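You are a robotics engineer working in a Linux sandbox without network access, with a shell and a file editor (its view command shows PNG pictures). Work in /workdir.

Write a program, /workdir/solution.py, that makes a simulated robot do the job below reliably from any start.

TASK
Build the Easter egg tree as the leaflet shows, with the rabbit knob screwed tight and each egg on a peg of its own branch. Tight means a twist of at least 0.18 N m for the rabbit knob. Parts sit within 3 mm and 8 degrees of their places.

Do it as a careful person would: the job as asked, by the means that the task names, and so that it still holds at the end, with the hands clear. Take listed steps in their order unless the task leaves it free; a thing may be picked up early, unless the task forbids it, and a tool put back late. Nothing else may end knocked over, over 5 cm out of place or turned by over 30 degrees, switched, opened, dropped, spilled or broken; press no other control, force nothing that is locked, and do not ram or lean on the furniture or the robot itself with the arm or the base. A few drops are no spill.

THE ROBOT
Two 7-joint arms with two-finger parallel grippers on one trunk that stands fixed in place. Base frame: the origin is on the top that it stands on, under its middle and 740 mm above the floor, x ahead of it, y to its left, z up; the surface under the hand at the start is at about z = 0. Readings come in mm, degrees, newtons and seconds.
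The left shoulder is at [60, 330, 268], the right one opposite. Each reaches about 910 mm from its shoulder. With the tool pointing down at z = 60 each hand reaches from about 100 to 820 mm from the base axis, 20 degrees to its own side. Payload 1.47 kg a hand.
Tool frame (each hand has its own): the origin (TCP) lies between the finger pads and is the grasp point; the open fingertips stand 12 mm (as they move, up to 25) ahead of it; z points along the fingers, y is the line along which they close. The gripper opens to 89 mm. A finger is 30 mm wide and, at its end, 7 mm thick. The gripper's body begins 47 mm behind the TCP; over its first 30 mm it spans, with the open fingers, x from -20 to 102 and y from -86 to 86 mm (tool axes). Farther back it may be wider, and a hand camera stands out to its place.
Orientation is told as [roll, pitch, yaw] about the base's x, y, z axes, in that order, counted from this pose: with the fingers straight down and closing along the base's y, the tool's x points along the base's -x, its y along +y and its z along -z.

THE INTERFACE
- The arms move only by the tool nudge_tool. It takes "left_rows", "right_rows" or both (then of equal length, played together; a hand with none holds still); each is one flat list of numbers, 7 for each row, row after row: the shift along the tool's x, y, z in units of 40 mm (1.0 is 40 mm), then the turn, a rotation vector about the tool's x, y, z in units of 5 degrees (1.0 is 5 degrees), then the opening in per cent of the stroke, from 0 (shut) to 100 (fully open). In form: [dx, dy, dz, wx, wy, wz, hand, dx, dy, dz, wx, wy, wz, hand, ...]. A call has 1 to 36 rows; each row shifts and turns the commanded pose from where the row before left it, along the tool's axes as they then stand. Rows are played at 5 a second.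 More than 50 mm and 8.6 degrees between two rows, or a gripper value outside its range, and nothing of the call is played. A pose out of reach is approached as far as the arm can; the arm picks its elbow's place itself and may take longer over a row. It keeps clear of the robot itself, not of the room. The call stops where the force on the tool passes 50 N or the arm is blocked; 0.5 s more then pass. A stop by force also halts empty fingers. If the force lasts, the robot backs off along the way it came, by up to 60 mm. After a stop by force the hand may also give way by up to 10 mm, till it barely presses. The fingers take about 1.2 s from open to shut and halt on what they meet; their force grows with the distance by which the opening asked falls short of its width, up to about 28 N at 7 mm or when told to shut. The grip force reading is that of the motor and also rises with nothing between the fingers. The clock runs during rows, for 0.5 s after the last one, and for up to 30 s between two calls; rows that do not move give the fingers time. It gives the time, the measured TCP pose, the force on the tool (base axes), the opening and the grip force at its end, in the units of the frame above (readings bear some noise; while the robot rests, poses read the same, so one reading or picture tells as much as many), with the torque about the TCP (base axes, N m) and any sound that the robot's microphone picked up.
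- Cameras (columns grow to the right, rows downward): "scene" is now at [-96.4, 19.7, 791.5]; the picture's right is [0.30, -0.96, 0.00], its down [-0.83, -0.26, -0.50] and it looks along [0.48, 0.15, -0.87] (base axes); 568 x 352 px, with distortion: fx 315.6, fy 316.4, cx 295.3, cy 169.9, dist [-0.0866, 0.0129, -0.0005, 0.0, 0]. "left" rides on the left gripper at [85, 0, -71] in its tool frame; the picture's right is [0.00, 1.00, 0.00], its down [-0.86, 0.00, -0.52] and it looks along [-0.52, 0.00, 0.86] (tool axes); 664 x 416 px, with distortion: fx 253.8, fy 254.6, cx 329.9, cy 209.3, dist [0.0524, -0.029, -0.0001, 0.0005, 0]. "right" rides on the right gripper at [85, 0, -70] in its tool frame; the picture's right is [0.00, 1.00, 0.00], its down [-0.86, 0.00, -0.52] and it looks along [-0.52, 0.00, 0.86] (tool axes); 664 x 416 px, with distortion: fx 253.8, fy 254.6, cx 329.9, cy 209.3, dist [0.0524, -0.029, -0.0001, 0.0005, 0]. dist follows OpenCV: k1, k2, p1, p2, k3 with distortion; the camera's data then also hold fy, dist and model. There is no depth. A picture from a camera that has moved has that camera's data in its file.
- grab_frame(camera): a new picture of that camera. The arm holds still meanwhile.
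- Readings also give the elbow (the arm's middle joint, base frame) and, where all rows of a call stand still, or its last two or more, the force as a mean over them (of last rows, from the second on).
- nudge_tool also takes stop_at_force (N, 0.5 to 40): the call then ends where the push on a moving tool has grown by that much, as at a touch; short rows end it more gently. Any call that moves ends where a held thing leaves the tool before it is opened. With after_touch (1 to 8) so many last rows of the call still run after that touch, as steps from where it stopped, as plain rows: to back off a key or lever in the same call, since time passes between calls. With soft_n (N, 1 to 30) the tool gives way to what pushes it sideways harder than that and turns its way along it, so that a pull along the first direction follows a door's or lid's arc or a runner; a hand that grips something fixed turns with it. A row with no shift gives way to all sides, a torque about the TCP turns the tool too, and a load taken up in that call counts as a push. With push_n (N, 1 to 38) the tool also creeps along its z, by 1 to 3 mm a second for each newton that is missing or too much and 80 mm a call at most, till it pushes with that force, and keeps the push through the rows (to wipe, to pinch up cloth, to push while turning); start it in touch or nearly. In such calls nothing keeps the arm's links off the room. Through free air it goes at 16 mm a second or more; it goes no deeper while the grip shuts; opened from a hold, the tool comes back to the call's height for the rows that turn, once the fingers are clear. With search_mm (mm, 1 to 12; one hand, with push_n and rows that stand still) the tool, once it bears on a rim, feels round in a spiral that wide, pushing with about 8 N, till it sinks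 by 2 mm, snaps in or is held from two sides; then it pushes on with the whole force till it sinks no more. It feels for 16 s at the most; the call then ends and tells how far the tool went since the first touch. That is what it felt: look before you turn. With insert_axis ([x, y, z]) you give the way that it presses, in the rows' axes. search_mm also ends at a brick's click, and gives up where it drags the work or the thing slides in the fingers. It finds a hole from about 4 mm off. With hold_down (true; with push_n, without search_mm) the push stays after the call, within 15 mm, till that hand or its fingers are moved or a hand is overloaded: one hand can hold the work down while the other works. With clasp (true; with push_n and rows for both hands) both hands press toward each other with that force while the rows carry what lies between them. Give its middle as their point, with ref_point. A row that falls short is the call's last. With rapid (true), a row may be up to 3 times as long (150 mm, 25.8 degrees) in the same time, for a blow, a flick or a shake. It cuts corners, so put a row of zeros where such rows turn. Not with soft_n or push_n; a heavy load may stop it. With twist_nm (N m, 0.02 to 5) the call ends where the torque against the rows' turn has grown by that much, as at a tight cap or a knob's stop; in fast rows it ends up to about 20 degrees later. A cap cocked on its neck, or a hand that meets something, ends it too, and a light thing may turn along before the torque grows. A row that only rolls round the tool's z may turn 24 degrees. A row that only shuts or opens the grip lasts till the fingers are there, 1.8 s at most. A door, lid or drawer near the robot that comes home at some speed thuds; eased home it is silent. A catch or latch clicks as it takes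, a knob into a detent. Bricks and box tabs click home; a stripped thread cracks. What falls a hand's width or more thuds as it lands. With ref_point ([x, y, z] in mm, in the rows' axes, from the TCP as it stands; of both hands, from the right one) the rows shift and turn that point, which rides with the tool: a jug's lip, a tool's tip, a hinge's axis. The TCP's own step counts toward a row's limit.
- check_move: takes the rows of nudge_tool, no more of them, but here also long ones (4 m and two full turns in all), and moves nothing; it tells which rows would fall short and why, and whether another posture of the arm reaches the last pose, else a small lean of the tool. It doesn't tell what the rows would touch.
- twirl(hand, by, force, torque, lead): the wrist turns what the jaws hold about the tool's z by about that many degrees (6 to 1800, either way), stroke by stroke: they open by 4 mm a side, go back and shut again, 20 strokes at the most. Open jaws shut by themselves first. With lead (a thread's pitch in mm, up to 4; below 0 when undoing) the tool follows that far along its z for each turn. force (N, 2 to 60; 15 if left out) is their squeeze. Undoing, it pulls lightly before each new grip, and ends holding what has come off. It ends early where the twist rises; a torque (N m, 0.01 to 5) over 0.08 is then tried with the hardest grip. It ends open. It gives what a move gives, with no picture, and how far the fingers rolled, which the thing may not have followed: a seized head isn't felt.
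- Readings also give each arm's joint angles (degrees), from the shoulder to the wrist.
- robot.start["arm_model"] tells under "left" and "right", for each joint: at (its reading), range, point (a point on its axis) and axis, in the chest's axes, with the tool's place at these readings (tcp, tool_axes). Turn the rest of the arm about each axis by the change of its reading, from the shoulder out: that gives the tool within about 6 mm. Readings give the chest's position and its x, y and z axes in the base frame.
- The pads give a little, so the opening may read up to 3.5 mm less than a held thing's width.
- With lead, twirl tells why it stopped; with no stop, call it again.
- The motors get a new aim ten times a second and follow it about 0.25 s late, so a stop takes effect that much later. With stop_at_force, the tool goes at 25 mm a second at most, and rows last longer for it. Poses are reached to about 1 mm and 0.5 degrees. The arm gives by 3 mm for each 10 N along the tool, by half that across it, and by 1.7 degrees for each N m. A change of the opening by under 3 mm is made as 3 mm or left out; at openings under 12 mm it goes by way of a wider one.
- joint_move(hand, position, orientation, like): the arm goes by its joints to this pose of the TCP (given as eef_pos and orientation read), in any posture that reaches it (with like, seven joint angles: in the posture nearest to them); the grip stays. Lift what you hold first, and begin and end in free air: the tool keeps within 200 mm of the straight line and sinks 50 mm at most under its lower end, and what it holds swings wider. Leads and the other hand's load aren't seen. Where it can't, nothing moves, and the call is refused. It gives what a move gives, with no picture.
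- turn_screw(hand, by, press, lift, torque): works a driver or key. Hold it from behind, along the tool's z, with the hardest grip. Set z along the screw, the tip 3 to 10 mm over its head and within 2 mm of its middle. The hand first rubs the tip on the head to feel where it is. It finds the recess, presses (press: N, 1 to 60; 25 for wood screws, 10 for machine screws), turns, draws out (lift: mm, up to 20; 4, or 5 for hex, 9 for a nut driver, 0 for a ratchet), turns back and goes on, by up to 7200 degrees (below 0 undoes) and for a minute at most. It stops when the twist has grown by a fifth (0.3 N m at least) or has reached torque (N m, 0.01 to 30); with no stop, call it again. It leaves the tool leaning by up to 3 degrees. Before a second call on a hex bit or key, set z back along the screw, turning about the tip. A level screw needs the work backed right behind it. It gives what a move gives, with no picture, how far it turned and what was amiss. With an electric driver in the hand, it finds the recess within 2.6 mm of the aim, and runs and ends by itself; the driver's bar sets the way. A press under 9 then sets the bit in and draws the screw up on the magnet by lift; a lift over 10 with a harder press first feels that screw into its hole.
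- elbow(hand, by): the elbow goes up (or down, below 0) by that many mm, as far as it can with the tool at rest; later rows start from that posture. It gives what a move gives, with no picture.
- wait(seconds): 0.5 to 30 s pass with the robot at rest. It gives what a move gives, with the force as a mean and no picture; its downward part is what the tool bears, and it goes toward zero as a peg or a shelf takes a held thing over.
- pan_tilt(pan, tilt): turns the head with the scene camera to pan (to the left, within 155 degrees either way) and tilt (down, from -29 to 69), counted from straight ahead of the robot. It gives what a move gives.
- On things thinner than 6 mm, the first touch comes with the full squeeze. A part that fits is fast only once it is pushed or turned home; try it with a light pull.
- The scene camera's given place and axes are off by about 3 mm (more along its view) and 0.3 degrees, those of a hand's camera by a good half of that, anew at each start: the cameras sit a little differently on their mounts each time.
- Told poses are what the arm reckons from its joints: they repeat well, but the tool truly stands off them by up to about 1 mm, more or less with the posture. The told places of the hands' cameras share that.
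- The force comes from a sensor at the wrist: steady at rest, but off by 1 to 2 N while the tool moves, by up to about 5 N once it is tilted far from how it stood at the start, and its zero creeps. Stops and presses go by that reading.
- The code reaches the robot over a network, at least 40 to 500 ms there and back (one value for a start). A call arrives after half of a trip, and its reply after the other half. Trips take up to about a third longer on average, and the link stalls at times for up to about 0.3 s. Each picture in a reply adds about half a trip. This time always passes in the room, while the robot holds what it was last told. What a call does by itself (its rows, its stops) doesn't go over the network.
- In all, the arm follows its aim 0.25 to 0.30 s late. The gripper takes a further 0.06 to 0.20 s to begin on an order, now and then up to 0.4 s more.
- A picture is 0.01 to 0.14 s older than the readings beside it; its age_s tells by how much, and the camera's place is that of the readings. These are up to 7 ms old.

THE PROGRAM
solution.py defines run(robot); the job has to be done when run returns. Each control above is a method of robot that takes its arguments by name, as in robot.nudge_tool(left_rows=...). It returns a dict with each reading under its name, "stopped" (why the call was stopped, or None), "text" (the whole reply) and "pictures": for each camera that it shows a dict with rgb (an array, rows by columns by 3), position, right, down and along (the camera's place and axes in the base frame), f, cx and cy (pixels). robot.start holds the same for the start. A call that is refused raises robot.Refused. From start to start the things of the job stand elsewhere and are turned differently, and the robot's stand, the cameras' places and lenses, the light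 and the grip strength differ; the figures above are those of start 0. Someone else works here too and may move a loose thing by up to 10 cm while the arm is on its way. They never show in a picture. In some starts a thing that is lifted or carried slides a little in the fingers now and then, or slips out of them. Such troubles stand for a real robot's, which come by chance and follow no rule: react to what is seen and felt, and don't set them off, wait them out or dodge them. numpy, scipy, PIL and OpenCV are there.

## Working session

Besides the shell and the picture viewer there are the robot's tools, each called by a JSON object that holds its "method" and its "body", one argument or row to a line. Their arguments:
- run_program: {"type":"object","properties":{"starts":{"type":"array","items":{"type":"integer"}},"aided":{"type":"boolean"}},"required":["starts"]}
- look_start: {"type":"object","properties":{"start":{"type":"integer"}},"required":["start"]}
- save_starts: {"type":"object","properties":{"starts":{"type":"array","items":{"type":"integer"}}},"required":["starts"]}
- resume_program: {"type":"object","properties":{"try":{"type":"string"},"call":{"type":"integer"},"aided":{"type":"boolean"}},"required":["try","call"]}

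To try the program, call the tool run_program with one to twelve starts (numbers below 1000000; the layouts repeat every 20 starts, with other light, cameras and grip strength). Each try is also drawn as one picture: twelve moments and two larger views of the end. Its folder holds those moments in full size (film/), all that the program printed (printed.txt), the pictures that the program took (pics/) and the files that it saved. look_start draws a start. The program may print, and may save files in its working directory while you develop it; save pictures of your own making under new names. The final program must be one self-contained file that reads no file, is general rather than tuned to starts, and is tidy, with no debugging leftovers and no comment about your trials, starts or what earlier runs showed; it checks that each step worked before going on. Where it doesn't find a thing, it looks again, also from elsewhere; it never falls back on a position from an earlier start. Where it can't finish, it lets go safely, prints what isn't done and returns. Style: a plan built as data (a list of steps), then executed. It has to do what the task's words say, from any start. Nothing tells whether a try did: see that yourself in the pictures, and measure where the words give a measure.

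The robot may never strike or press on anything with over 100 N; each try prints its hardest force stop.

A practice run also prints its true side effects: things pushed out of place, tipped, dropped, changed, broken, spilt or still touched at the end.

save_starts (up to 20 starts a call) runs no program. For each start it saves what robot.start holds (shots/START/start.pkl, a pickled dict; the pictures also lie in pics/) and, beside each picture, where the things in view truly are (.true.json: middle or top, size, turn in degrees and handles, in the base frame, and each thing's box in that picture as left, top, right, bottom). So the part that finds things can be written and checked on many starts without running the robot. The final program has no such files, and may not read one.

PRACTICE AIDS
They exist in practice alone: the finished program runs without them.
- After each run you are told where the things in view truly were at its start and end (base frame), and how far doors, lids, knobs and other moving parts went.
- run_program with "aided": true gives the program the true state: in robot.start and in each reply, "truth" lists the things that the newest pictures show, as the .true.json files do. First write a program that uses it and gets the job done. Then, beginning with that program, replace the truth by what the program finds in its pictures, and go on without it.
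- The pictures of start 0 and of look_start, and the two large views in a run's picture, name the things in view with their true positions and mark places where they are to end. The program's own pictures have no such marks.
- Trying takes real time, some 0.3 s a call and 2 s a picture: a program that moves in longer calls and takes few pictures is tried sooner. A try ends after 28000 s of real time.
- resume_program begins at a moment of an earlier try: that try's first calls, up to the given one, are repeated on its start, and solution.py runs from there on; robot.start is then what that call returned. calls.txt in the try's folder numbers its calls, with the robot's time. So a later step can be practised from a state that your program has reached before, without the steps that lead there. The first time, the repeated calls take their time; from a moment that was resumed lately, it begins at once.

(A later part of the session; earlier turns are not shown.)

{"method": "run_program", "body": {
  "starts": [96,97,98,99,140,141,142,143,144,145,146,147]
}}

```text
start 96: the program ran to its end; ended at 1162 s after 429 calls; force stops 0; side effects: none; picture: runs/038_start96/film.png
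truly, at the start (base frame, mm): egg tree foot middle [383.0, -145.0, 105.0], turned -92.0 degrees; longest branch middle [298.0, 144.0, 13.0], turned 0.0 degrees; wooden bead middle [341.0, -286.0, 17.0], turned -174.0 degrees; pink peg egg middle [230.0, -177.0, 25.0], turned 115.0 degrees; pink peg egg middle [256.0, -350.0, 25.0], turned 28.0 degrees; long branch middle [551.0, 261.0, 13.0], turned 15.0 degrees; wooden bead middle [200.0, -462.0, 17.0], turned -134.0 degrees; blue peg egg middle [331.0, -468.0, 25.0], turned -53.0 degrees; blue peg egg middle [403.0, -396.0, 25.0], turned 72.0 degrees; short branch middle [380.0, 70.0, 13.0], turned 9.0 degrees; wooden bead middle [493.0, -360.0, 17.0], turned 119.0 degrees; yellow peg egg middle [468.0, -293.0, 25.0], turned 55.0 degrees; yellow peg egg middle [467.0, -581.0, 25.0], turned 42.0 degrees; shortest branch middle [430.0, -2.0, 13.0], turned -13.0 degrees; purple peg egg middle [392.0, -551.0, 25.0], turned 46.0 degrees; purple peg egg middle [588.0, -529.0, 25.0], turned 29.0 degrees
truly, at the end (base frame, mm): egg tree foot middle [382.0, -145.0, 105.0], turned -92.0 degrees; longest branch middle [382.0, -145.0, 52.0], turned -92.0 degrees; wooden bead middle [382.0, -144.0, 167.0], turned -133.0 degrees; pink peg egg middle [378.0, -261.0, 79.0], turned 142.0 degrees; pink peg egg middle [387.0, -30.0, 79.0], turned 56.0 degrees; long branch middle [382.0, -145.0, 100.0], turned -3.0 degrees; wooden bead middle [383.0, -144.0, 119.0], turned -63.0 degrees; blue peg egg middle [289.0, -140.0, 127.0], turned 49.0 degrees; blue peg egg middle [476.0, -150.0, 127.0], turned -33.0 degrees; short branch middle [382.0, -145.0, 148.0], turned -93.0 degrees; wooden bead middle [382.0, -144.0, 71.0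], turned 174.0 degrees; yellow peg egg middle [516.0, -281.0, 18.0], turned 141.0 degrees; yellow peg egg middle [386.0, -74.0, 175.0], turned 114.0 degrees; shortest branch middle [383.0, -144.0, 196.0], turned -4.0 degrees; purple peg egg middle [392.0, -551.0, 25.0], turned 46.0 degrees; purple peg egg middle [588.0, -529.0, 25.0], turned 29.0 degrees
Setback in step 'put on blue egg': the blue egg slipped out of the right hand
Setback in step 'put on blue egg': the blue egg is not where it was seen
Setback in step 'put on yellow egg': the right hand did not arrive: stopped in row 5 (right hand): the held thing left the tool; the commanded pose is now the measured one
Setback in step 'put on yellow egg': the yellow egg slipped out of the right hand
Setback in step 'put on yellow egg': no hand can take the yellow egg to its place
Setback in step 'put on yellow egg': no hand can take the yellow egg to its place
Setback in step 'put on yellow egg': no hand can take the yellow egg to its place
Setback in step 'put on yellow egg': no hand can take the yellow egg to its place
Setback in step 'put on yellow egg': no hand can take the yellow egg to its place
Setback in step 'put on yellow egg': no hand can take the yellow egg to its place
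Setback in step 'put on yellow egg': no hand can take the yellow egg to its place
Setback in step 'put on yellow egg': no hand can take the yellow egg to its place
Setback in step 'put on yellow egg': no hand can take the yellow egg to its place
Not done: put on yellow egg; put on purple egg; put on purple egg; inspect
38 steps done; t=1162 cpu=91

start 97: the program crashed; ended at 1278 s after 435 calls; force stops 0; side effects: none; picture: runs/038_start97/film.png
truly, at the start (base frame, mm): egg tree foot middle [416.0, 85.0, 105.0], turned -66.0 degrees; longest branch middle [490.0, 329.0, 13.0], turned 178.0 degrees; wooden bead middle [503.0, -311.0, 17.0], turned 124.0 degrees; pink peg egg middle [269.0, -61.0, 25.0], turned -166.0 degrees; pink peg egg middle [433.0, -282.0, 25.0], turned 105.0 degrees; long branch middle [274.0, 477.0, 13.0], turned -165.0 degrees; wooden bead middle [259.0, -166.0, 17.0], turned -21.0 degrees; blue peg egg middle [430.0, -128.0, 25.0], turned 102.0 degrees; blue peg egg middle [420.0, -205.0, 25.0], turned -6.0 degrees; short branch middle [193.0, 226.0, 13.0], turned -68.0 degrees; wooden bead middle [133.0, -237.0, 17.0], turned 76.0 degrees; yellow peg egg middle [483.0, -210.0, 25.0], turned 162.0 degrees; yellow peg egg middle [578.0, -254.0, 25.0], turned -128.0 degrees; shortest branch middle [489.0, 470.0, 13.0], turned 89.0 degrees; purple peg egg middle [494.0, -141.0, 25.0], turned 71.0 degrees; purple peg egg middle [313.0, -383.0, 25.0], turned -180.0 degrees
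truly, at the end (base frame, mm): egg tree foot middle [416.0, 84.0, 105.0], turned -67.0 degrees; longest branch middle [416.0, 83.0, 52.0], turned 113.0 degrees; wooden bead middle [416.0, 84.0, 167.0], turned 165.0 degrees; pink peg egg middle [372.0, 189.0, 79.0], turned -113.0 degrees; pink peg egg middle [461.0, -23.0, 79.0], turned 127.0 degrees; long branch middle [416.0, 84.0, 100.0], turned 23.0 degrees; wooden bead middle [415.0, 84.0, 71.0], turned 2.0 degrees; blue peg egg middle [328.0, 48.0, 127.0], turned 112.0 degrees; blue peg egg middle [503.0, 121.0, 127.0], turned 16.0 degrees; short branch middle [416.0, 84.0, 148.0], turned -68.0 degrees; wooden bead middle [416.0, 84.0, 119.0], turned 94.0 degrees; yellow peg egg middle [443.0, 19.0, 175.0], turned 156.0 degrees; yellow peg egg middle [389.0, 149.0, 175.0], turned -88.0 degrees; shortest branch middle [416.0, 83.0, 196.0], turned 21.0 degrees; purple peg egg middle [494.0, -141.0, 25.0], turned 71.0 degrees; purple peg egg middle [313.0, -383.0, 25.0], turned -180.0 degrees

start 98: the program ran to its end; ended at 891 s after 322 calls; force stops 0; side effects: none; picture: runs/038_start98/film.png
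truly, at the start (base frame, mm): egg tree foot middle [408.0, -123.0, 105.0], turned -89.0 degrees; longest branch middle [318.0, 100.0, 13.0], turned -178.0 degrees; wooden bead middle [298.0, -182.0, 17.0], turned 116.0 degrees; pink peg egg middle [338.0, -441.0, 25.0], turned -171.0 degrees; pink peg egg middle [453.0, -535.0, 25.0], turned -77.0 degrees; long branch middle [378.0, 201.0, 13.0], turned -20.0 degrees; wooden bead middle [414.0, -618.0, 17.0], turned 176.0 degrees; blue peg egg middle [217.0, -370.0, 25.0], turned 33.0 degrees; blue peg egg middle [360.0, -275.0, 25.0], turned -76.0 degrees; short branch middle [359.0, 35.0, 13.0], turned -8.0 degrees; wooden bead middle [254.0, -114.0, 17.0], turned -119.0 degrees; yellow peg egg middle [278.0, -280.0, 25.0], turned 118.0 degrees; yellow peg egg middle [343.0, -358.0, 25.0], turned 179.0 degrees; shortest branch middle [432.0, 314.0, 13.0], turned 170.0 degrees; purple peg egg middle [179.0, -196.0, 25.0], turned -92.0 degrees; purple peg egg middle [261.0, -543.0, 25.0], turned -67.0 degrees
truly, at the end (base frame, mm): egg tree foot middle [406.0, -122.0, 105.0], turned -90.0 degrees; longest branch middle [406.0, -121.0, 52.0], turned 90.0 degrees; wooden bead middle [407.0, -122.0, 167.0], turned 145.0 degrees; pink peg egg middle [406.0, -6.0, 79.0], turned -82.0 degrees; pink peg egg middle [407.0, -237.0, 79.0], turned -31.0 degrees; long branch middle [406.0, -122.0, 100.0], turned 0.0 degrees; wooden bead middle [406.0, -121.0, 119.0], turned -102.0 degrees; blue peg egg middle [217.0, -371.0, 25.0], turned 33.0 degrees; blue peg egg middle [312.0, -122.0, 127.0], turned -76.0 degrees; short branch middle [406.0, -122.0, 148.0], turned -91.0 degrees; wooden bead middle [407.0, -121.0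, 71.0], turned -136.0 degrees; yellow peg egg middle [278.0, -280.0, 25.0], turned 118.0 degrees; yellow peg egg middle [343.0, -358.0, 25.0], turned 179.0 degrees; shortest branch middle [406.0, -121.0, 196.0], turned 178.0 degrees; purple peg egg middle [179.0, -196.0, 25.0], turned -92.0 degrees; purple peg egg middle [261.0, -543.0, 25.0], turned -67.0 degrees
Setback in step 'put on long branch': the fingers did not close on the long branch
Setback in step 'put on blue egg': there is no clear way for the left hand
Setback in step 'put on blue egg': there is no place to set the blue egg down
Setback in step 'put on blue egg': there is no place to set the blue egg down
Setback in step 'put on blue egg': there is no place to set the blue egg down
Setback in step 'put on blue egg': there is no place to set the blue egg down
Setback in step 'put on blue egg': there is no place to set the blue egg down
Setback in step 'put on blue egg': there is no place to set the blue egg down
Setback in step 'put on blue egg': there is no place to set the blue egg down
Setback in step 'put on blue egg': there is no place to set the blue egg down
While standing back: there is no place to set the blue egg down
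Not done: put on blue egg; put on yellow egg; put on yellow egg; put on purple egg; put on purple egg; inspect
16 steps done; t=891 cpu=71

start 99: the program ran to its end; ended at 974 s after 355 calls; force stops 0; side effects: none; picture: runs/038_start99/film.png
truly, at the start (base frame, mm): egg tree foot middle [379.0, 60.0, 105.0], turned -90.0 degrees; longest branch middle [414.0, 521.0, 13.0], turned 1.0 degrees; wooden bead middle [493.0, -188.0, 17.0], turned 135.0 degrees; pink peg egg middle [216.0, -228.0, 25.0], turned 21.0 degrees; pink peg egg middle [306.0, -236.0, 25.0], turned -39.0 degrees; long branch middle [388.0, 427.0, 13.0], turned -161.0 degrees; wooden bead middle [208.0, 163.0, 17.0], turned -126.0 degrees; blue peg egg middle [210.0, -129.0, 25.0], turned 138.0 degrees; blue peg egg middle [672.0, -202.0, 25.0], turned 13.0 degrees; short branch middle [382.0, 214.0, 13.0], turned -162.0 degrees; wooden bead middle [339.0, -318.0, 17.0], turned -73.0 degrees; yellow peg egg middle [488.0, 111.0, 25.0], turned -36.0 degrees; yellow peg egg middle [455.0, -289.0, 25.0], turned 59.0 degrees; shortest branch middle [315.0, 303.0, 13.0], turned 162.0 degrees; purple peg egg middle [299.0, -99.0, 25.0], turned -1.0 degrees; purple peg egg middle [603.0, -244.0, 25.0], turned -2.0 degrees
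truly, at the end (base frame, mm): egg tree foot middle [379.0, 61.0, 105.0], turned -94.0 degrees; longest branch middle [378.0, 61.0, 52.0], turned -94.0 degrees; wooden bead middle [379.0, 62.0, 119.0], turned -169.0 degrees; pink peg egg middle [370.0, -54.0, 79.0], turned -42.0 degrees; pink peg egg middle [387.0, 176.0, 79.0], turned 5.0 degrees; long branch middle [378.0, 61.0, 100.0], turned 175.0 degrees; wooden bead middle [379.0, 60.0, 71.0], turned -130.0 degrees; blue peg egg middle [285.0, 68.0, 127.0], turned 148.0 degrees; blue peg egg middle [472.0, 53.0, 127.0], turned 99.0 degrees; short branch middle [379.0, 61.0, 148.0], turned -95.0 degrees; yellow peg egg middle [373.0, -10.0, 175.0], turned -146.0 degrees; yellow peg egg middle [385.0, 130.0, 175.0], turned 116.0 degrees; shortest branch middle [379.0, 61.0, 196.0], turned 175.0 degrees; purple peg egg middle [328.0, 65.0, 222.0], turned 10.0 degrees; purple peg egg middle [428.0, 56.0, 222.0], turned 37.0 degrees; rabbit knob middle [379.0, 61.0, 227.0], turned 81.0 degrees

20 steps done; t=974 cpu=55

start 140: the program ran to its end; ended at 1113 s after 358 calls; force stops 0; side effects: none; picture: runs/038_start140/film.png
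truly, at the start (base frame, mm): egg tree foot middle [415.0, 142.0, 105.0], turned -96.0 degrees; longest branch middle [383.0, 414.0, 13.0], turned 7.0 degrees; wooden bead middle [345.0, 2.0, 17.0], turned 91.0 degrees; pink peg egg middle [402.0, -136.0, 25.0], turned -86.0 degrees; pink peg egg middle [503.0, -200.0, 25.0], turned -98.0 degrees; long branch middle [350.0, 651.0, 13.0], turned -160.0 degrees; wooden bead middle [243.0, -37.0, 17.0], turned 82.0 degrees; blue peg egg middle [295.0, -263.0, 25.0], turned 132.0 degrees; blue peg egg middle [137.0, -42.0, 25.0], turned -175.0 degrees; short branch middle [284.0, 345.0, 13.0], turned -4.0 degrees; wooden bead middle [202.0, 217.0, 17.0], turned 77.0 degrees; yellow peg egg middle [319.0, -158.0, 25.0], turned 175.0 degrees; yellow peg egg middle [482.0, -69.0, 25.0], turned 48.0 degrees; shortest branch middle [394.0, 540.0, 13.0], turned 177.0 degrees; purple peg egg middle [246.0, -133.0, 25.0], turned -177.0 degrees; purple peg egg middle [469.0, -305.0, 25.0], turned 152.0 degrees
truly, at the end (base frame, mm): egg tree foot middle [414.0, 142.0, 105.0], turned -96.0 degrees; longest branch middle [414.0, 143.0, 52.0], turned -96.0 degrees; wooden bead middle [413.0, 143.0, 119.0], turned 85.0 degrees; pink peg egg middle [426.0, 257.0, 79.0], turned -35.0 degrees; pink peg egg middle [402.0, 29.0, 79.0], turned -72.0 degrees; long branch middle [413.0, 143.0, 100.0], turned 174.0 degrees; wooden bead middle [414.0, 143.0, 167.0], turned 121.0 degrees; blue peg egg middle [507.0, 133.0, 127.0], turned -169.0 degrees; blue peg egg middle [319.0, 153.0, 127.0], turned -73.0 degrees; short branch middle [414.0, 142.0, 148.0], turned -97.0 degrees; wooden bead middle [414.0, 142.0, 71.0], turned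 40.0 degrees; yellow peg egg middle [405.0, 73.0, 175.0], turned -163.0 degrees; yellow peg egg middle [422.0, 211.0, 175.0], turned 71.0 degrees; shortest branch middle [414.0, 142.0, 196.0], turned 172.0 degrees; purple peg egg middle [365.0, 149.0, 222.0], turned -138.0 degrees; purple peg egg middle [463.0, 134.0, 222.0], turned -171.0 degrees

20 steps done; t=1112 cpu=56

start 141: the program ran to its end; ended at 988 s after 374 calls; force stops 0; side effects: none; picture: runs/038_start141/film.png
truly, at the start (base frame, mm): egg tree foot middle [399.0, -111.0, 105.0], turned 12.0 degrees; longest branch middle [401.0, 122.0, 13.0], turned -4.0 degrees; wooden bead middle [384.0, -339.0, 17.0], turned -132.0 degrees; pink peg egg middle [411.0, -430.0, 25.0], turned -127.0 degrees; pink peg egg middle [405.0, -527.0, 25.0], turned -154.0 degrees; long branch middle [252.0, 326.0, 13.0], turned -82.0 degrees; wooden bead middle [226.0, -419.0, 17.0], turned -95.0 degrees; blue peg egg middle [237.0, -578.0, 25.0], turned 40.0 degrees; blue peg egg middle [494.0, -235.0, 25.0], turned 113.0 degrees; short branch middle [410.0, 40.0, 13.0], turned -179.0 degrees; wooden bead middle [209.0, -86.0, 17.0], turned -98.0 degrees; yellow peg egg middle [240.0, -179.0, 25.0], turned -53.0 degrees; yellow peg egg middle [623.0, -438.0, 25.0], turned 75.0 degrees; shortest branch middle [413.0, 215.0, 13.0], turned -4.0 degrees; purple peg egg middle [487.0, -322.0, 25.0], turned 176.0 degrees; purple peg egg middle [295.0, -480.0, 25.0], turned 5.0 degrees
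truly, at the end (base frame, mm): egg tree foot middle [399.0, -110.0, 105.0], turned 11.0 degrees; longest branch middle [399.0, -110.0, 52.0], turned 11.0 degrees; wooden bead middle [400.0, -110.0, 119.0], turned -101.0 degrees; pink peg egg middle [512.0, -88.0, 79.0], turned -70.0 degrees; pink peg egg middle [286.0, -132.0, 79.0], turned -83.0 degrees; long branch middle [399.0, -110.0, 100.0], turned -80.0 degrees; wooden bead middle [400.0, -110.0, 167.0], turned -47.0 degrees; blue peg egg middle [382.0, -18.0, 127.0], turned 171.0 degrees; blue peg egg middle [417.0, -203.0, 127.0], turned 79.0 degrees; short branch middle [399.0, -110.0, 148.0], turned -170.0 degrees; wooden bead middle [400.0, -110.0, 71.0], turned -132.0 degrees; yellow peg egg middle [467.0, -98.0, 174.0], turned 32.0 degrees; yellow peg egg middle [330.0, -122.0, 175.0], turned 146.0 degrees; shortest branch middle [399.0, -110.0, 196.0], turned -81.0 degrees; purple peg egg middle [391.0, -61.0, 222.0], turned -141.0 degrees; purple peg egg middle [407.0, -159.0, 222.0], turned 72.0 degrees
Setback in step 'put on short branch': the short branch slipped out of the right hand
22 steps done; t=988 cpu=46

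start 142: the program ran to its end; ended at 1069 s after 376 calls; force stops 0; side effects: none; picture: runs/038_start142/film.png
truly, at the start (base frame, mm): egg tree foot middle [329.0, 10.0, 105.0], turned -90.0 degrees; longest branch middle [280.0, 266.0, 13.0], turned -2.0 degrees; wooden bead middle [186.0, 76.0, 17.0], turned -134.0 degrees; pink peg egg middle [410.0, -136.0, 25.0], turned 0.0 degrees; pink peg egg middle [329.0, -325.0, 25.0], turned 124.0 degrees; long branch middle [436.0, 422.0, 13.0], turned -4.0 degrees; wooden bead middle [121.0, -211.0, 17.0], turned 147.0 degrees; blue peg egg middle [445.0, -309.0, 25.0], turned -88.0 degrees; blue peg egg middle [181.0, -316.0, 25.0], turned -95.0 degrees; short branch middle [312.0, 163.0, 13.0], turned 9.0 degrees; wooden bead middle [266.0, -393.0, 17.0], turned 71.0 degrees; yellow peg egg middle [521.0, -259.0, 25.0], turned -37.0 degrees; yellow peg egg middle [220.0, -39.0, 25.0], turned 15.0 degrees; shortest branch middle [212.0, 419.0, 13.0], turned 95.0 degrees; purple peg egg middle [606.0, -315.0, 25.0], turned -154.0 degrees; purple peg egg middle [129.0, -93.0, 25.0], turned -162.0 degrees
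truly, at the end (base frame, mm): egg tree foot middle [329.0, 10.0, 105.0], turned -90.0 degrees; longest branch middle [329.0, 10.0, 52.0], turned 89.0 degrees; wooden bead middle [329.0, 11.0, 71.0], turned -120.0 degrees; pink peg egg middle [330.0, 126.0, 79.0], turned 44.0 degrees; pink peg egg middle [327.0, -105.0, 79.0], turned -146.0 degrees; long branch middle [329.0, 10.0, 100.0], turned -1.0 degrees; wooden bead middle [330.0, 10.0, 119.0], turned 143.0 degrees; blue peg egg middle [235.0, 12.0, 127.0], turned -30.0 degrees; blue peg egg middle [422.0, 8.0, 127.0], turned -123.0 degrees; short branch middle [329.0, 10.0, 148.0], turned -92.0 degrees; wooden bead middle [329.0, 10.0, 167.0], turned 145.0 degrees; yellow peg egg middle [331.0, 81.0, 175.0], turned 19.0 degrees; yellow peg egg middle [326.0, -60.0, 174.0], turned 28.0 degrees; shortest branch middle [329.0, 10.0, 196.0], turned -3.0 degrees; purple peg egg middle [279.0, 12.0, 222.0], turned -94.0 degrees; purple peg egg middle [379.0, 8.0, 222.0], turned -110.0 degrees
Setback in step 'put on shortest branch': the shortest branch is not where it was seen
22 steps done; t=1069 cpu=92

start 143: the program ran to its end; ended at 813 s after 290 calls; force stops 0; side effects: none; picture: runs/038_start143/film.png
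truly, at the start (base frame, mm): egg tree foot middle [282.0, 106.0, 105.0], turned 94.0 degrees; longest branch middle [389.0, 312.0, 13.0], turned 0.0 degrees; wooden bead middle [315.0, -87.0, 17.0], turned -93.0 degrees; pink peg egg middle [220.0, -151.0, 25.0], turned -4.0 degrees; pink peg egg middle [434.0, -119.0, 25.0], turned -157.0 degrees; long branch middle [415.0, 502.0, 13.0], turned 161.0 degrees; wooden bead middle [448.0, -318.0, 17.0], turned 115.0 degrees; blue peg egg middle [115.0, -184.0, 25.0], turned 121.0 degrees; blue peg egg middle [414.0, 125.0, 25.0], turned 175.0 degrees; short branch middle [393.0, 253.0, 13.0], turned -8.0 degrees; wooden bead middle [359.0, -371.0, 17.0], turned 47.0 degrees; yellow peg egg middle [370.0, -273.0, 25.0], turned 175.0 degrees; yellow peg egg middle [493.0, -56.0, 25.0], turned 88.0 degrees; shortest branch middle [279.0, 387.0, 13.0], turned -23.0 degrees; purple peg egg middle [414.0, 37.0, 25.0], turned 126.0 degrees; purple peg egg middle [121.0, -101.0, 25.0], turned -152.0 degrees
truly, at the end (base frame, mm): egg tree foot middle [280.0, 107.0, 105.0], turned 91.0 degrees; longest branch middle [280.0, 107.0, 52.0], turned -89.0 degrees; wooden bead middle [280.0, 107.0, 71.0], turned -105.0 degrees; pink peg egg middle [282.0, -8.0, 79.0], turned 15.0 degrees; pink peg egg middle [278.0, 222.0, 79.0], turned -107.0 degrees; long branch middle [280.0, 107.0, 100.0], turned -179.0 degrees; wooden bead middle [281.0, 107.0, 119.0], turned -180.0 degrees; blue peg egg middle [115.0, -184.0, 25.0], turned 121.0 degrees; blue peg egg middle [222.0, 365.0, 18.0], turned 129.0 degrees; short branch middle [280.0, 107.0, 148.0], turned -90.0 degrees; wooden bead middle [281.0, 107.0, 167.0], turned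 120.0 degrees; yellow peg egg middle [370.0, -273.0, 25.0], turned 175.0 degrees; yellow peg egg middle [493.0, -56.0, 25.0], turned 88.0 degrees; shortest branch middle [280.0, 107.0, 196.0], turned -1.0 degrees; purple peg egg middle [414.0, 37.0, 25.0], turned 126.0 degrees; purple peg egg middle [121.0, -101.0, 25.0], turned -152.0 degrees
Setback in step 'put on blue egg': the right hand did not arrive: out of reach
Setback in step 'put on blue egg': the right hand did not arrive: out of reach
Setback in step 'put on blue egg': the right hand did not arrive: out of reach
Setback in step 'put on blue egg': the right hand did not arrive: out of reach
Setback in step 'put on blue egg': the right hand did not arrive: out of reach
Setback in step 'put on blue egg': the right hand did not arrive: out of reach
Setback in step 'put on blue egg': the right hand did not arrive: out of reach
Setback in step 'put on blue egg': the right hand did not arrive: out of reach
Setback in step 'put on blue egg': the right hand did not arrive: out of reach
While standing back: the right hand did not arrive: out of reach
Not done: put on blue egg; put on blue egg; put on yellow egg; put on yellow egg; put on purple egg; put on purple egg; inspect
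13 steps done; t=813 cpu=46

start 144: the program ran to its end; ended at 1176 s after 463 calls; force stops 0; side effects: none; picture: runs/038_start144/film.png
truly, at the start (base frame, mm): egg tree foot middle [412.0, 98.0, 105.0], turned 42.0 degrees; longest branch middle [341.0, 311.0, 13.0], turned 0.0 degrees; wooden bead middle [411.0, -280.0, 17.0], turned -178.0 degrees; pink peg egg middle [211.0, -161.0, 25.0], turned -177.0 degrees; pink peg egg middle [563.0, -215.0, 25.0], turned 130.0 degrees; long branch middle [474.0, 457.0, 13.0], turned 11.0 degrees; wooden bead middle [478.0, -202.0, 17.0], turned 81.0 degrees; blue peg egg middle [465.0, -360.0, 25.0], turned -24.0 degrees; blue peg egg middle [437.0, -110.0, 25.0], turned -120.0 degrees; short branch middle [356.0, 249.0, 13.0], turned -1.0 degrees; wooden bead middle [514.0, -302.0, 17.0], turned -3.0 degrees; yellow peg egg middle [256.0, 134.0, 25.0], turned 111.0 degrees; yellow peg egg middle [256.0, -243.0, 25.0], turned -61.0 degrees; shortest branch middle [363.0, 376.0, 13.0], turned -3.0 degrees; purple peg egg middle [337.0, -84.0, 25.0], turned -125.0 degrees; purple peg egg middle [336.0, -294.0, 25.0], turned -44.0 degrees
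truly, at the end (base frame, mm): egg tree foot middle [413.0, 99.0, 105.0], turned 41.0 degrees; longest branch middle [414.0, 99.0, 52.0], turned 40.0 degrees; wooden bead middle [414.0, 99.0, 71.0], turned -160.0 degrees; pink peg egg middle [501.0, 173.0, 79.0], turned -124.0 degrees; pink peg egg middle [326.0, 24.0, 79.0], turned 40.0 degrees; long branch middle [413.0, 99.0, 100.0], turned -50.0 degrees; wooden bead middle [413.0, 100.0, 167.0], turned 89.0 degrees; blue peg egg middle [473.0, 27.0, 127.0], turned 12.0 degrees; blue peg egg middle [353.0, 171.0, 127.0], turned -81.0 degrees; short branch middle [413.0, 99.0, 148.0], turned 41.0 degrees; wooden bead middle [413.0, 99.0, 119.0], turned 65.0 degrees; yellow peg egg middle [466.0, 145.0, 175.0], turned 90.0 degrees; yellow peg egg middle [359.0, 53.0, 175.0], turned -36.0 degrees; shortest branch middle [413.0, 99.0, 196.0], turned -51.0 degrees; purple peg egg middle [382.0, 139.0, 222.0], turned -104.0 degrees; purple peg egg middle [444.0, 60.0, 222.0], turned -21.0 degrees
Setback in step 'put on bead': the fingers did not close on the bead
Setback in step 'put on shortest branch': the shortest branch slipped out of the left hand
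Setback in step 'screw on rabbit knob': there is no clear way for the right hand
Setback in step 'put on pink egg': the pink egg does not go down to its place
28 steps done; t=1176 cpu=67

start 145: the program ran to its end; ended at 972 s after 364 calls; force stops 0; side effects: none; picture: runs/038_start145/film.png
truly, at the start (base frame, mm): egg tree foot middle [391.0, 117.0, 105.0], turned -71.0 degrees; longest branch middle [389.0, 262.0, 13.0], turned 0.0 degrees; wooden bead middle [309.0, -382.0, 17.0], turned -91.0 degrees; pink peg egg middle [368.0, -209.0, 25.0], turned 2.0 degrees; pink peg egg middle [303.0, -133.0, 25.0], turned 24.0 degrees; long branch middle [372.0, 437.0, 13.0], turned -162.0 degrees; wooden bead middle [279.0, -58.0, 17.0], turned -95.0 degrees; blue peg egg middle [364.0, -275.0, 25.0], turned 115.0 degrees; blue peg egg middle [166.0, -216.0, 25.0], turned -112.0 degrees; short branch middle [241.0, 68.0, 13.0], turned -102.0 degrees; wooden bead middle [355.0, -40.0, 17.0], turned 18.0 degrees; yellow peg egg middle [381.0, -476.0, 25.0], turned 142.0 degrees; yellow peg egg middle [273.0, -199.0, 25.0], turned 94.0 degrees; shortest branch middle [434.0, 318.0, 13.0], turned -168.0 degrees; purple peg egg middle [579.0, -351.0, 25.0], turned -123.0 degrees; purple peg egg middle [445.0, -299.0, 25.0], turned -10.0 degrees
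truly, at the end (base frame, mm): egg tree foot middle [390.0, 119.0, 105.0], turned -71.0 degrees; longest branch middle [390.0, 120.0, 52.0], turned -72.0 degrees; wooden bead middle [390.0, 120.0, 167.0], turned -28.0 degrees; pink peg egg middle [426.0, 10.0, 79.0], turned 21.0 degrees; pink peg egg middle [354.0, 229.0, 79.0], turned 71.0 degrees; long branch middle [391.0, 119.0, 100.0], turned -162.0 degrees; wooden bead middle [390.0, 119.0, 119.0], turned -63.0 degrees; blue peg egg middle [302.0, 90.0, 127.0], turned 134.0 degrees; blue peg egg middle [480.0, 147.0, 127.0], turned -64.0 degrees; short branch middle [390.0, 119.0, 148.0], turned -73.0 degrees; wooden bead middle [389.0, 120.0, 71.0], turned 82.0 degrees; yellow peg egg middle [411.0, 53.0, 175.0], turned -149.0 degrees; yellow peg egg middle [369.0, 186.0, 175.0], turned 127.0 degrees; shortest branch middle [390.0, 119.0, 196.0], turned -164.0 degrees; purple peg egg middle [437.0, 133.0, 223.0], turned -77.0 degrees; purple peg egg middle [342.0, 104.0, 223.0], turned 40.0 degrees
Setback in step 'screw on rabbit knob': the rabbit knob is not where it was seen
22 steps done; t=972 cpu=57

start 146: the program ran to its end; ended at 1151 s after 366 calls; force stops 0; side effects: none; picture: runs/038_start146/film.png
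truly, at the start (base frame, mm): egg tree foot middle [374.0, 71.0, 105.0], turned -81.0 degrees; longest branch middle [394.0, 310.0, 13.0], turned -1.0 degrees; wooden bead middle [236.0, 66.0, 17.0], turned 51.0 degrees; pink peg egg middle [356.0, -156.0, 25.0], turned 85.0 degrees; pink peg egg middle [455.0, -331.0, 25.0], turned -23.0 degrees; long branch middle [410.0, 483.0, 13.0], turned 170.0 degrees; wooden bead middle [316.0, -244.0, 17.0], turned -176.0 degrees; blue peg egg middle [482.0, -193.0, 25.0], turned -82.0 degrees; blue peg egg middle [560.0, -253.0, 25.0], turned 24.0 degrees; short branch middle [162.0, 182.0, 13.0], turned 144.0 degrees; wooden bead middle [488.0, -24.0, 17.0], turned -98.0 degrees; yellow peg egg middle [417.0, -249.0, 25.0], turned -131.0 degrees; yellow peg egg middle [464.0, -93.0, 25.0], turned 46.0 degrees; shortest branch middle [372.0, 388.0, 13.0], turned -173.0 degrees; purple peg egg middle [205.0, -206.0, 25.0], turned -69.0 degrees; purple peg egg middle [559.0, -319.0, 25.0], turned 108.0 degrees
truly, at the end (base frame, mm): egg tree foot middle [373.0, 73.0, 105.0], turned -81.0 degrees; longest branch middle [373.0, 73.0, 52.0], turned -82.0 degrees; wooden bead middle [373.0, 74.0, 71.0], turned 58.0 degrees; pink peg egg middle [356.0, 186.0, 79.0], turned 127.0 degrees; pink peg egg middle [390.0, -41.0, 79.0], turned 14.0 degrees; long branch middle [372.0, 73.0, 100.0], turned -172.0 degrees; blue peg egg middle [279.0, 59.0, 127.0], turned -45.0 degrees; blue peg egg middle [465.0, 86.0, 127.0], turned 64.0 degrees; short branch middle [373.0, 72.0, 148.0], turned 98.0 degrees; wooden bead middle [373.0, 73.0, 167.0], turned -104.0 degrees; yellow peg egg middle [383.0, 3.0, 175.0], turned -126.0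 degrees; yellow peg egg middle [364.0, 141.0, 175.0], turned 54.0 degrees; shortest branch middle [373.0, 73.0, 196.0], turned -173.0 degrees; purple peg egg middle [323.0, 67.0, 222.0], turned -29.0 degrees; purple peg egg middle [423.0, 79.0, 222.0], turned 144.0 degrees; rabbit knob middle [373.0, 73.0, 227.0], turned -13.0 degrees
Setback in step 'put on bead': the bead is not where it was seen
22 steps done; t=1150 cpu=55

start 147: the program ran to its end; ended at 1048 s after 395 calls; force stops 0; side effects: none; picture: runs/038_start147/film.png
truly, at the start (base frame, mm): egg tree foot middle [375.0, 107.0, 105.0], turned -81.0 degrees; longest branch middle [315.0, 308.0, 13.0], turned 1.0 degrees; wooden bead middle [506.0, -349.0, 17.0], turned -174.0 degrees; pink peg egg middle [233.0, -39.0, 25.0], turned 172.0 degrees; pink peg egg middle [292.0, -78.0, 25.0], turned -102.0 degrees; long branch middle [547.0, 393.0, 13.0], turned 172.0 degrees; wooden bead middle [500.0, 139.0, 17.0], turned 169.0 degrees; blue peg egg middle [610.0, -354.0, 25.0], turned -2.0 degrees; blue peg egg middle [220.0, -179.0, 25.0], turned -61.0 degrees; short branch middle [412.0, 252.0, 13.0], turned -1.0 degrees; wooden bead middle [380.0, -79.0, 17.0], turned -123.0 degrees; yellow peg egg middle [384.0, -242.0, 25.0], turned 105.0 degrees; yellow peg egg middle [385.0, -176.0, 25.0], turned 7.0 degrees; shortest branch middle [498.0, 487.0, 13.0], turned -9.0 degrees; purple peg egg middle [620.0, -202.0, 25.0], turned 154.0 degrees; purple peg egg middle [222.0, -309.0, 25.0], turned 44.0 degrees
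truly, at the end (base frame, mm): egg tree foot middle [374.0, 108.0, 105.0], turned -84.0 degrees; longest branch middle [374.0, 107.0, 52.0], turned -84.0 degrees; wooden bead middle [373.0, 107.0, 167.0], turned -125.0 degrees; pink peg egg middle [385.0, -7.0, 79.0], turned -166.0 degrees; pink peg egg middle [363.0, 221.0, 79.0], turned -66.0 degrees; long branch middle [373.0, 107.0, 100.0], turned -175.0 degrees; wooden bead middle [374.0, 107.0, 71.0], turned -147.0 degrees; blue peg egg middle [279.0, 99.0, 127.0], turned 64.0 degrees; blue peg egg middle [467.0, 116.0, 127.0], turned -12.0 degrees; short branch middle [373.0, 108.0, 148.0], turned -85.0 degrees; wooden bead middle [374.0, 108.0, 119.0], turned -124.0 degrees; yellow peg egg middle [380.0, 38.0, 175.0], turned 125.0 degrees; yellow peg egg middle [367.0, 177.0, 175.0], turned 27.0 degrees; shortest branch middle [373.0, 108.0, 196.0], turned 4.0 degrees; purple peg egg middle [324.0, 104.0, 222.0], turned -124.0 degrees; purple peg egg middle [423.0, 110.0, 222.0], turned 81.0 degrees
Setback in step 'put on long branch': the long branch slipped out of the left hand
22 steps done; t=1048 cpu=52
```

```bash
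cd /workdir/runs; cp /workdir/dev/final_v1.py /workdir/solution.py; echo == 97; cat 038_start97/watchdog.txt | head; grep -E "^(Setback|Done| PICK|\* )" 038_start97/log.txt | cut -c1-200 | tail -60; echo == 143; grep -nE "^(Setback|Done| PICK|\* )" 038_start143/log.txt | cut -c1-260 | tail -42 | head -24
```

```text
== 97
Timeout (0:25:00)!
Thread 0x00007f0f8fb1a780 (most recent call first):
  File "solution.py", line 2216 in f
  File "solution.py", line 1129 in call
  File "solution.py", line 1183 in swing
  File "solution.py", line 1777 in park
  File "solution.py", line 1792 in swing_to
Setback in step 'put on long branch': no long branch is in sight
Done: site foot
Done: make room
 PICK #106 t=270 long branch [326. 479.  26.] left c=2.5 off=72 lean=5 roll=-3>4 J3=0 aside=60 to [408. 469.  66.]
Setback in step 'put on long branch': no long branch is in sight
Done: site foot
Done: make room
 PICK #121 t=306 long branch [326. 479.  26.] left c=5.0 off=-23 lean=5 roll=-4>5 J3=0 aside=60 to [322. 428.  58.]
Setback in step 'put on long branch': no long branch is in sight
Done: site foot
Done: make room
 PICK #136 t=341 long branch [333. 456.   7.] left c=7.5 off=76 lean=-0 roll=-2>-113 J3=0 aside=60 to [347.  53. 115.]
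Done: put on long branch
 PICK #153 t=389 bead [ 132. -239.   17.] left c=5.6 off=11 lean=41 roll=82>57 J3=-0 aside=60 to [424.  88. 135.]
Done: put on bead
 PICK #170 t=436 short branch [194. 227.   7.] right c=5.9 off=42 lean=-0 roll=-142>-112 J3=0 aside=60 to [433.  46. 163.]
Done: put on short branch
 PICK #192 t=495 bead [ 503. -312.   17.] right c=2.7 off=0 lean=-0 roll=43>49 J3=-0 aside=60 to [417.  83. 183.]
Done: put on bead
 PICK #209 t=541 shortest branch [488. 470.   7.] left c=5.2 off=0 lean=-0 roll=71>58 J3=0 aside=60 to [416.  84. 211.]
Done: put on shortest branch
 PICK #229 t=591 rabbit knob [238.  26.  16.] right c=6.2 off=-19 lean=-60 roll=122>130 J3=0 aside=60 to [146. 149.  29.]
 PICK #244 t=636 rabbit knob [130. 140.  15.] right c=3.7 off=0 lean=-0 roll=-21>-26 J3=-0 aside=60 to [418.  85. 228.]
* #261 fingers rolled: 140.0 | strokes: 2
* #263 fingers rolled: 140.0 | strokes: 2
* #265 fingers rolled: 140.0 | strokes: 2
* #267 fingers rolled: 140.0 | strokes: 2
* #269 fingers rolled: 140.0 | strokes: 2
* #271 fingers rolled: 140.0 | strokes: 2
* #273 fingers rolled: 140.0 | strokes: 2
* #275 fingers rolled: 140.0 | strokes: 2
* #277 fingers rolled: 140.0 | strokes: 2
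* #279 fingers rolled: 140.0 | strokes: 2
* #281 fingers rolled: 140.0 | strokes: 2
* #283 fingers rolled: 140.0 | strokes: 2
* #285 fingers rolled: 140.0 | strokes: 2
* #287 fingers rolled: 140.0 | strokes: 2
* #289 fingers rolled: 140.0 | strokes: 2
* #291 fingers rolled: 27.0 | strokes: 2 | stopped: the twist at the wrist rose to the torque asked for
* #294 stopped in row 30 (right hand): the torque grew by the amount asked; the commanded pose is now the measured one
Done: screw on rabbit knob
 PICK #297 t=926 pink egg [270. -61.  22.] right c=2.6 off=3 lean=10 roll=-22>24 J3=0 aside=60 to [373. 193.  90.]
Done: put on pink egg
 PICK #316 t=974 pink egg [ 432. -282.   22.] right c=3.1 off=0 lean=-0 roll=-97>-105 J3=0 aside=60 to [460. -23.  90.]
Done: put on pink egg
 PICK #333 t=1016 blue egg [ 430. -127.   22.] left c=2.3 off=3 lean=10 roll=-99>-95 J3=0 aside=60 to [328.  44. 138.]
Done: put on blue egg
 PICK #351 t=1062 blue egg [ 419. -205.   22.] right c=2.7 off=0 lean=-0 roll=-19>-23 J3=0 aside=60 to [502. 121. 138.]
Done: put on blue egg
 PICK #369 t=1107 yellow egg [ 483. -210.   22.] left c=1.0 off=0 lean=-0 roll=-8>-8 J3=0 aside=60 to [388. 148. 186.]
* #379 stopped in row 5 (left hand): the held thing left the tool; the commanded pose is now the measured one
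Setback in step 'put on yellow egg': the yellow egg slipped out of the left hand
Done: site foot
Done: make room
 PICK #385 t=1149 yellow egg [ 578. -254.   22.] right c=1.7 off=0 lean=-0 roll=-83>-92 J3=0 aside=60 to [388. 148. 186.]
Done: put on yellow egg
 PICK #401 t=1190 yellow egg [ 408. -300.   19.] right c=3.6 off=-17 lean=-55 roll=-43>-83 J3=0 aside=60 to [ 371. -195.   34.]
 PICK #415 t=1226 yellow egg [ 380. -210.   22.] left c=0.7 off=0 lean=-0 roll=-1>1 J3=0 aside=60 to [442.  19. 186.]
Done: put on yellow egg
 PICK #433 t=1270 purple egg [ 494. -141.   22.] right c=1.3 off=0 lean=-0 roll=21>-13 J3=-0 aside=60 to [369.  62. 234.]
== 143
406:* #186 fingers rolled: 140.0 | strokes: 2
410:* #188 fingers rolled: 140.0 | strokes: 2
414:* #190 fingers rolled: 140.0 | strokes: 2
418:* #192 fingers rolled: 140.0 | strokes: 2
422:* #194 fingers rolled: 140.0 | strokes: 2
426:* #196 fingers rolled: 140.0 | strokes: 2
430:* #198 fingers rolled: 140.0 | strokes: 2
434:* #200 fingers rolled: 140.0 | strokes: 2
438:* #202 fingers rolled: 140.0 | strokes: 2
442:* #204 fingers rolled: 140.0 | strokes: 2
446:* #206 fingers rolled: 140.0 | strokes: 2
450:* #208 fingers rolled: 140.0 | strokes: 2
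454:* #210 fingers rolled: 27.0 | strokes: 2 | stopped: the twist at the wrist rose to the torque asked for
460:* #213 stopped in row 32 (right hand): the torque grew by the amount asked; the commanded pose is now the measured one
468:Done: screw on rabbit knob
470: PICK #216 t=654 pink egg [ 433. -119.   22.] right c=3.4 off=0 lean=-0 roll=15>25 J3=-0 aside=60 to [275. 222.  90.]
512:Done: put on pink egg
514: PICK #235 t=693 pink egg [ 219. -150.   22.] left c=2.9 off=0 lean=-0 roll=-33>-32 J3=-0 aside=60 to [285.  -7.  90.]
552:Done: put on pink egg
554: PICK #253 t=730 blue egg [414. 125.  22.] right c=3.0 off=3 lean=10 roll=-22>92 J3=-0 aside=60 to [184. 106. 138.]
574:* #264 right hand out of reach, approached as far as the arm can: row 31 (row 31: the arm would meet the other arm; short by 5.0 mm and 3.0 degrees)
576:* #265 right hand out of reach, approached as far as the arm can: row 1 (row 1: the arm would meet the other arm; short by 7.0 mm and 0.0 degrees)
578:Setback in step 'put on blue egg': the right hand did not arrive: out of reach
583:* #267 right hand out of reach, approached as far as the arm can: row 2 (row 2: the arm would meet the other arm; short by 8.0 mm and 0.0 degrees)
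```

```bash
cd /workdir/runs; echo == 98; grep -nE "^(Setback|Done| PICK|\* | STATE)" 038_start98/log.txt | cut -c1-220 | tail -34 | head -18; echo == 96; grep -nE "^(Setback|Done| PICK|\* | STATE)" 038_start96/log.txt | cut -c1-220 | sed -n '/pink egg/,$p' | grep -v "site\|make" | head -40
```

```text
== 98
546: STATE 252 put_on
547: PICK #252 t=736 pink egg [ 453. -535.   22.] right c=2.5 off=3 lean=10 roll=-92>-89 J3=-0 aside=60 to [ 408. -238.   90.]
584:Done: put on pink egg
585: STATE 269 put_on
586: PICK #269 t=770 blue egg [ 360. -276.   22.] left c=2.3 off=3 lean=10 roll=-101>-104 J3=-0 aside=60 to [ 310. -124.  138.]
624:Done: put on blue egg
625: STATE 287 put_on
626: PICK #287 t=812 blue egg [ 217. -370.   22.] left c=3.4 off=-3 lean=-12 roll=-58>-105 J3=-0 aside=135 to [ 503. -122.  138.]
646:Setback in step 'put on blue egg': there is no clear way for the left hand
647: STATE 298 recover
650:Setback in step 'put on blue egg': there is no place to set the blue egg down
651: STATE 299 recover
654:Setback in step 'put on blue egg': there is no place to set the blue egg down
655: STATE 300 recover
658:Setback in step 'put on blue egg': there is no place to set the blue egg down
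659: STATE 301 recover
662:Setback in step 'put on blue egg': there is no place to set the blue egg down
663: STATE 302 recover
== 96
497: PICK #242 t=747 pink egg [ 255. -350.   22.] left c=2.8 off=3 lean=10 roll=119>120 J3=-0 aside=135 to [389. -27.  90.]
536:Done: put on pink egg
537: STATE 261 put_on
538: PICK #261 t=793 pink egg [ 229. -178.   22.] left c=3.0 off=0 lean=-0 roll=-48>-31 J3=0 aside=60 to [ 378. -259.   90.]
577:Done: put on pink egg
578: STATE 280 put_on
579: PICK #280 t=836 blue egg [ 402. -397.   22.] right c=4.2 off=3 lean=10 roll=71>108 J3=0 aside=60 to [ 287. -141.  138.]
597:* #290 stopped in row 5 (right hand): the held thing left the tool; the commanded pose is now the measured one
601:Setback in step 'put on blue egg': the blue egg slipped out of the right hand
602: STATE 291 recover
616: STATE 296 put_on
617: PICK #296 t=870 blue egg [ 358. -422.   22.] right c=5.3 off=3 lean=10 roll=62>138 J3=0 aside=60 to [ 286. -143.  138.]
625:Setback in step 'put on blue egg': the blue egg is not where it was seen
626: STATE 300 recover
647: STATE 310 put_on
648: PICK #310 t=899 blue egg [ 331. -467.   22.] right c=5.6 off=-3 lean=-12 roll=-109>-72 J3=-0 aside=60 to [ 286. -141.  138.]
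689:Done: put on blue egg
690: STATE 329 put_on
691: PICK #329 t=942 blue egg [ 354. -430.   19.] right c=3.7 off=17 lean=110 roll=10>-6 J3=0 aside=60 to [183. -55.  36.]
719: PICK #343 t=980 blue egg [180. -60.  19.] left c=6.0 off=-18 lean=-60 roll=-46>-80 J3=0 aside=60 to [196. -51.  33.]
748: PICK #358 t=1018 blue egg [180. -60.  21.] right c=2.9 off=3 lean=10 roll=-6>-11 J3=0 aside=60 to [ 478. -151.  138.]
791:Done: put on blue egg
792: STATE 378 put_on
793: PICK #378 t=1065 yellow egg [ 467. -293.   22.] right c=0.8 off=0 lean=-0 roll=10>20 J3=0 aside=60 to [385. -75. 186.]
810:* #387 stopped in row 5 (right hand): the held thing left the tool; the commanded pose is now the measured one
812:Setback in step 'put on yellow egg': the right hand did not arrive: stopped in row 5 (right hand): the held thing left the tool; the commanded pose is now the measured one
813: STATE 387 recover
820:Setback in step 'put on yellow egg': the yellow egg slipped out of the right hand
821: STATE 390 recover
835: STATE 395 put_on
836: PICK #395 t=1102 yellow egg [ 465. -580.   22.] right c=1.7 off=0 lean=-0 roll=77>80 J3=0 aside=60 to [385. -75. 186.]
871:Done: put on yellow egg
872: STATE 411 put_on
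873:Setback in step 'put on yellow egg': no hand can take the yellow egg to its place
874: STATE 411 recover
885: STATE 415 put_on
886:Setback in step 'put on yellow egg': no hand can take the yellow egg to its place
887: STATE 415 recover
895: STATE 417 put_on
896:Setback in step 'put on yellow egg': no hand can take the yellow egg to its place
```

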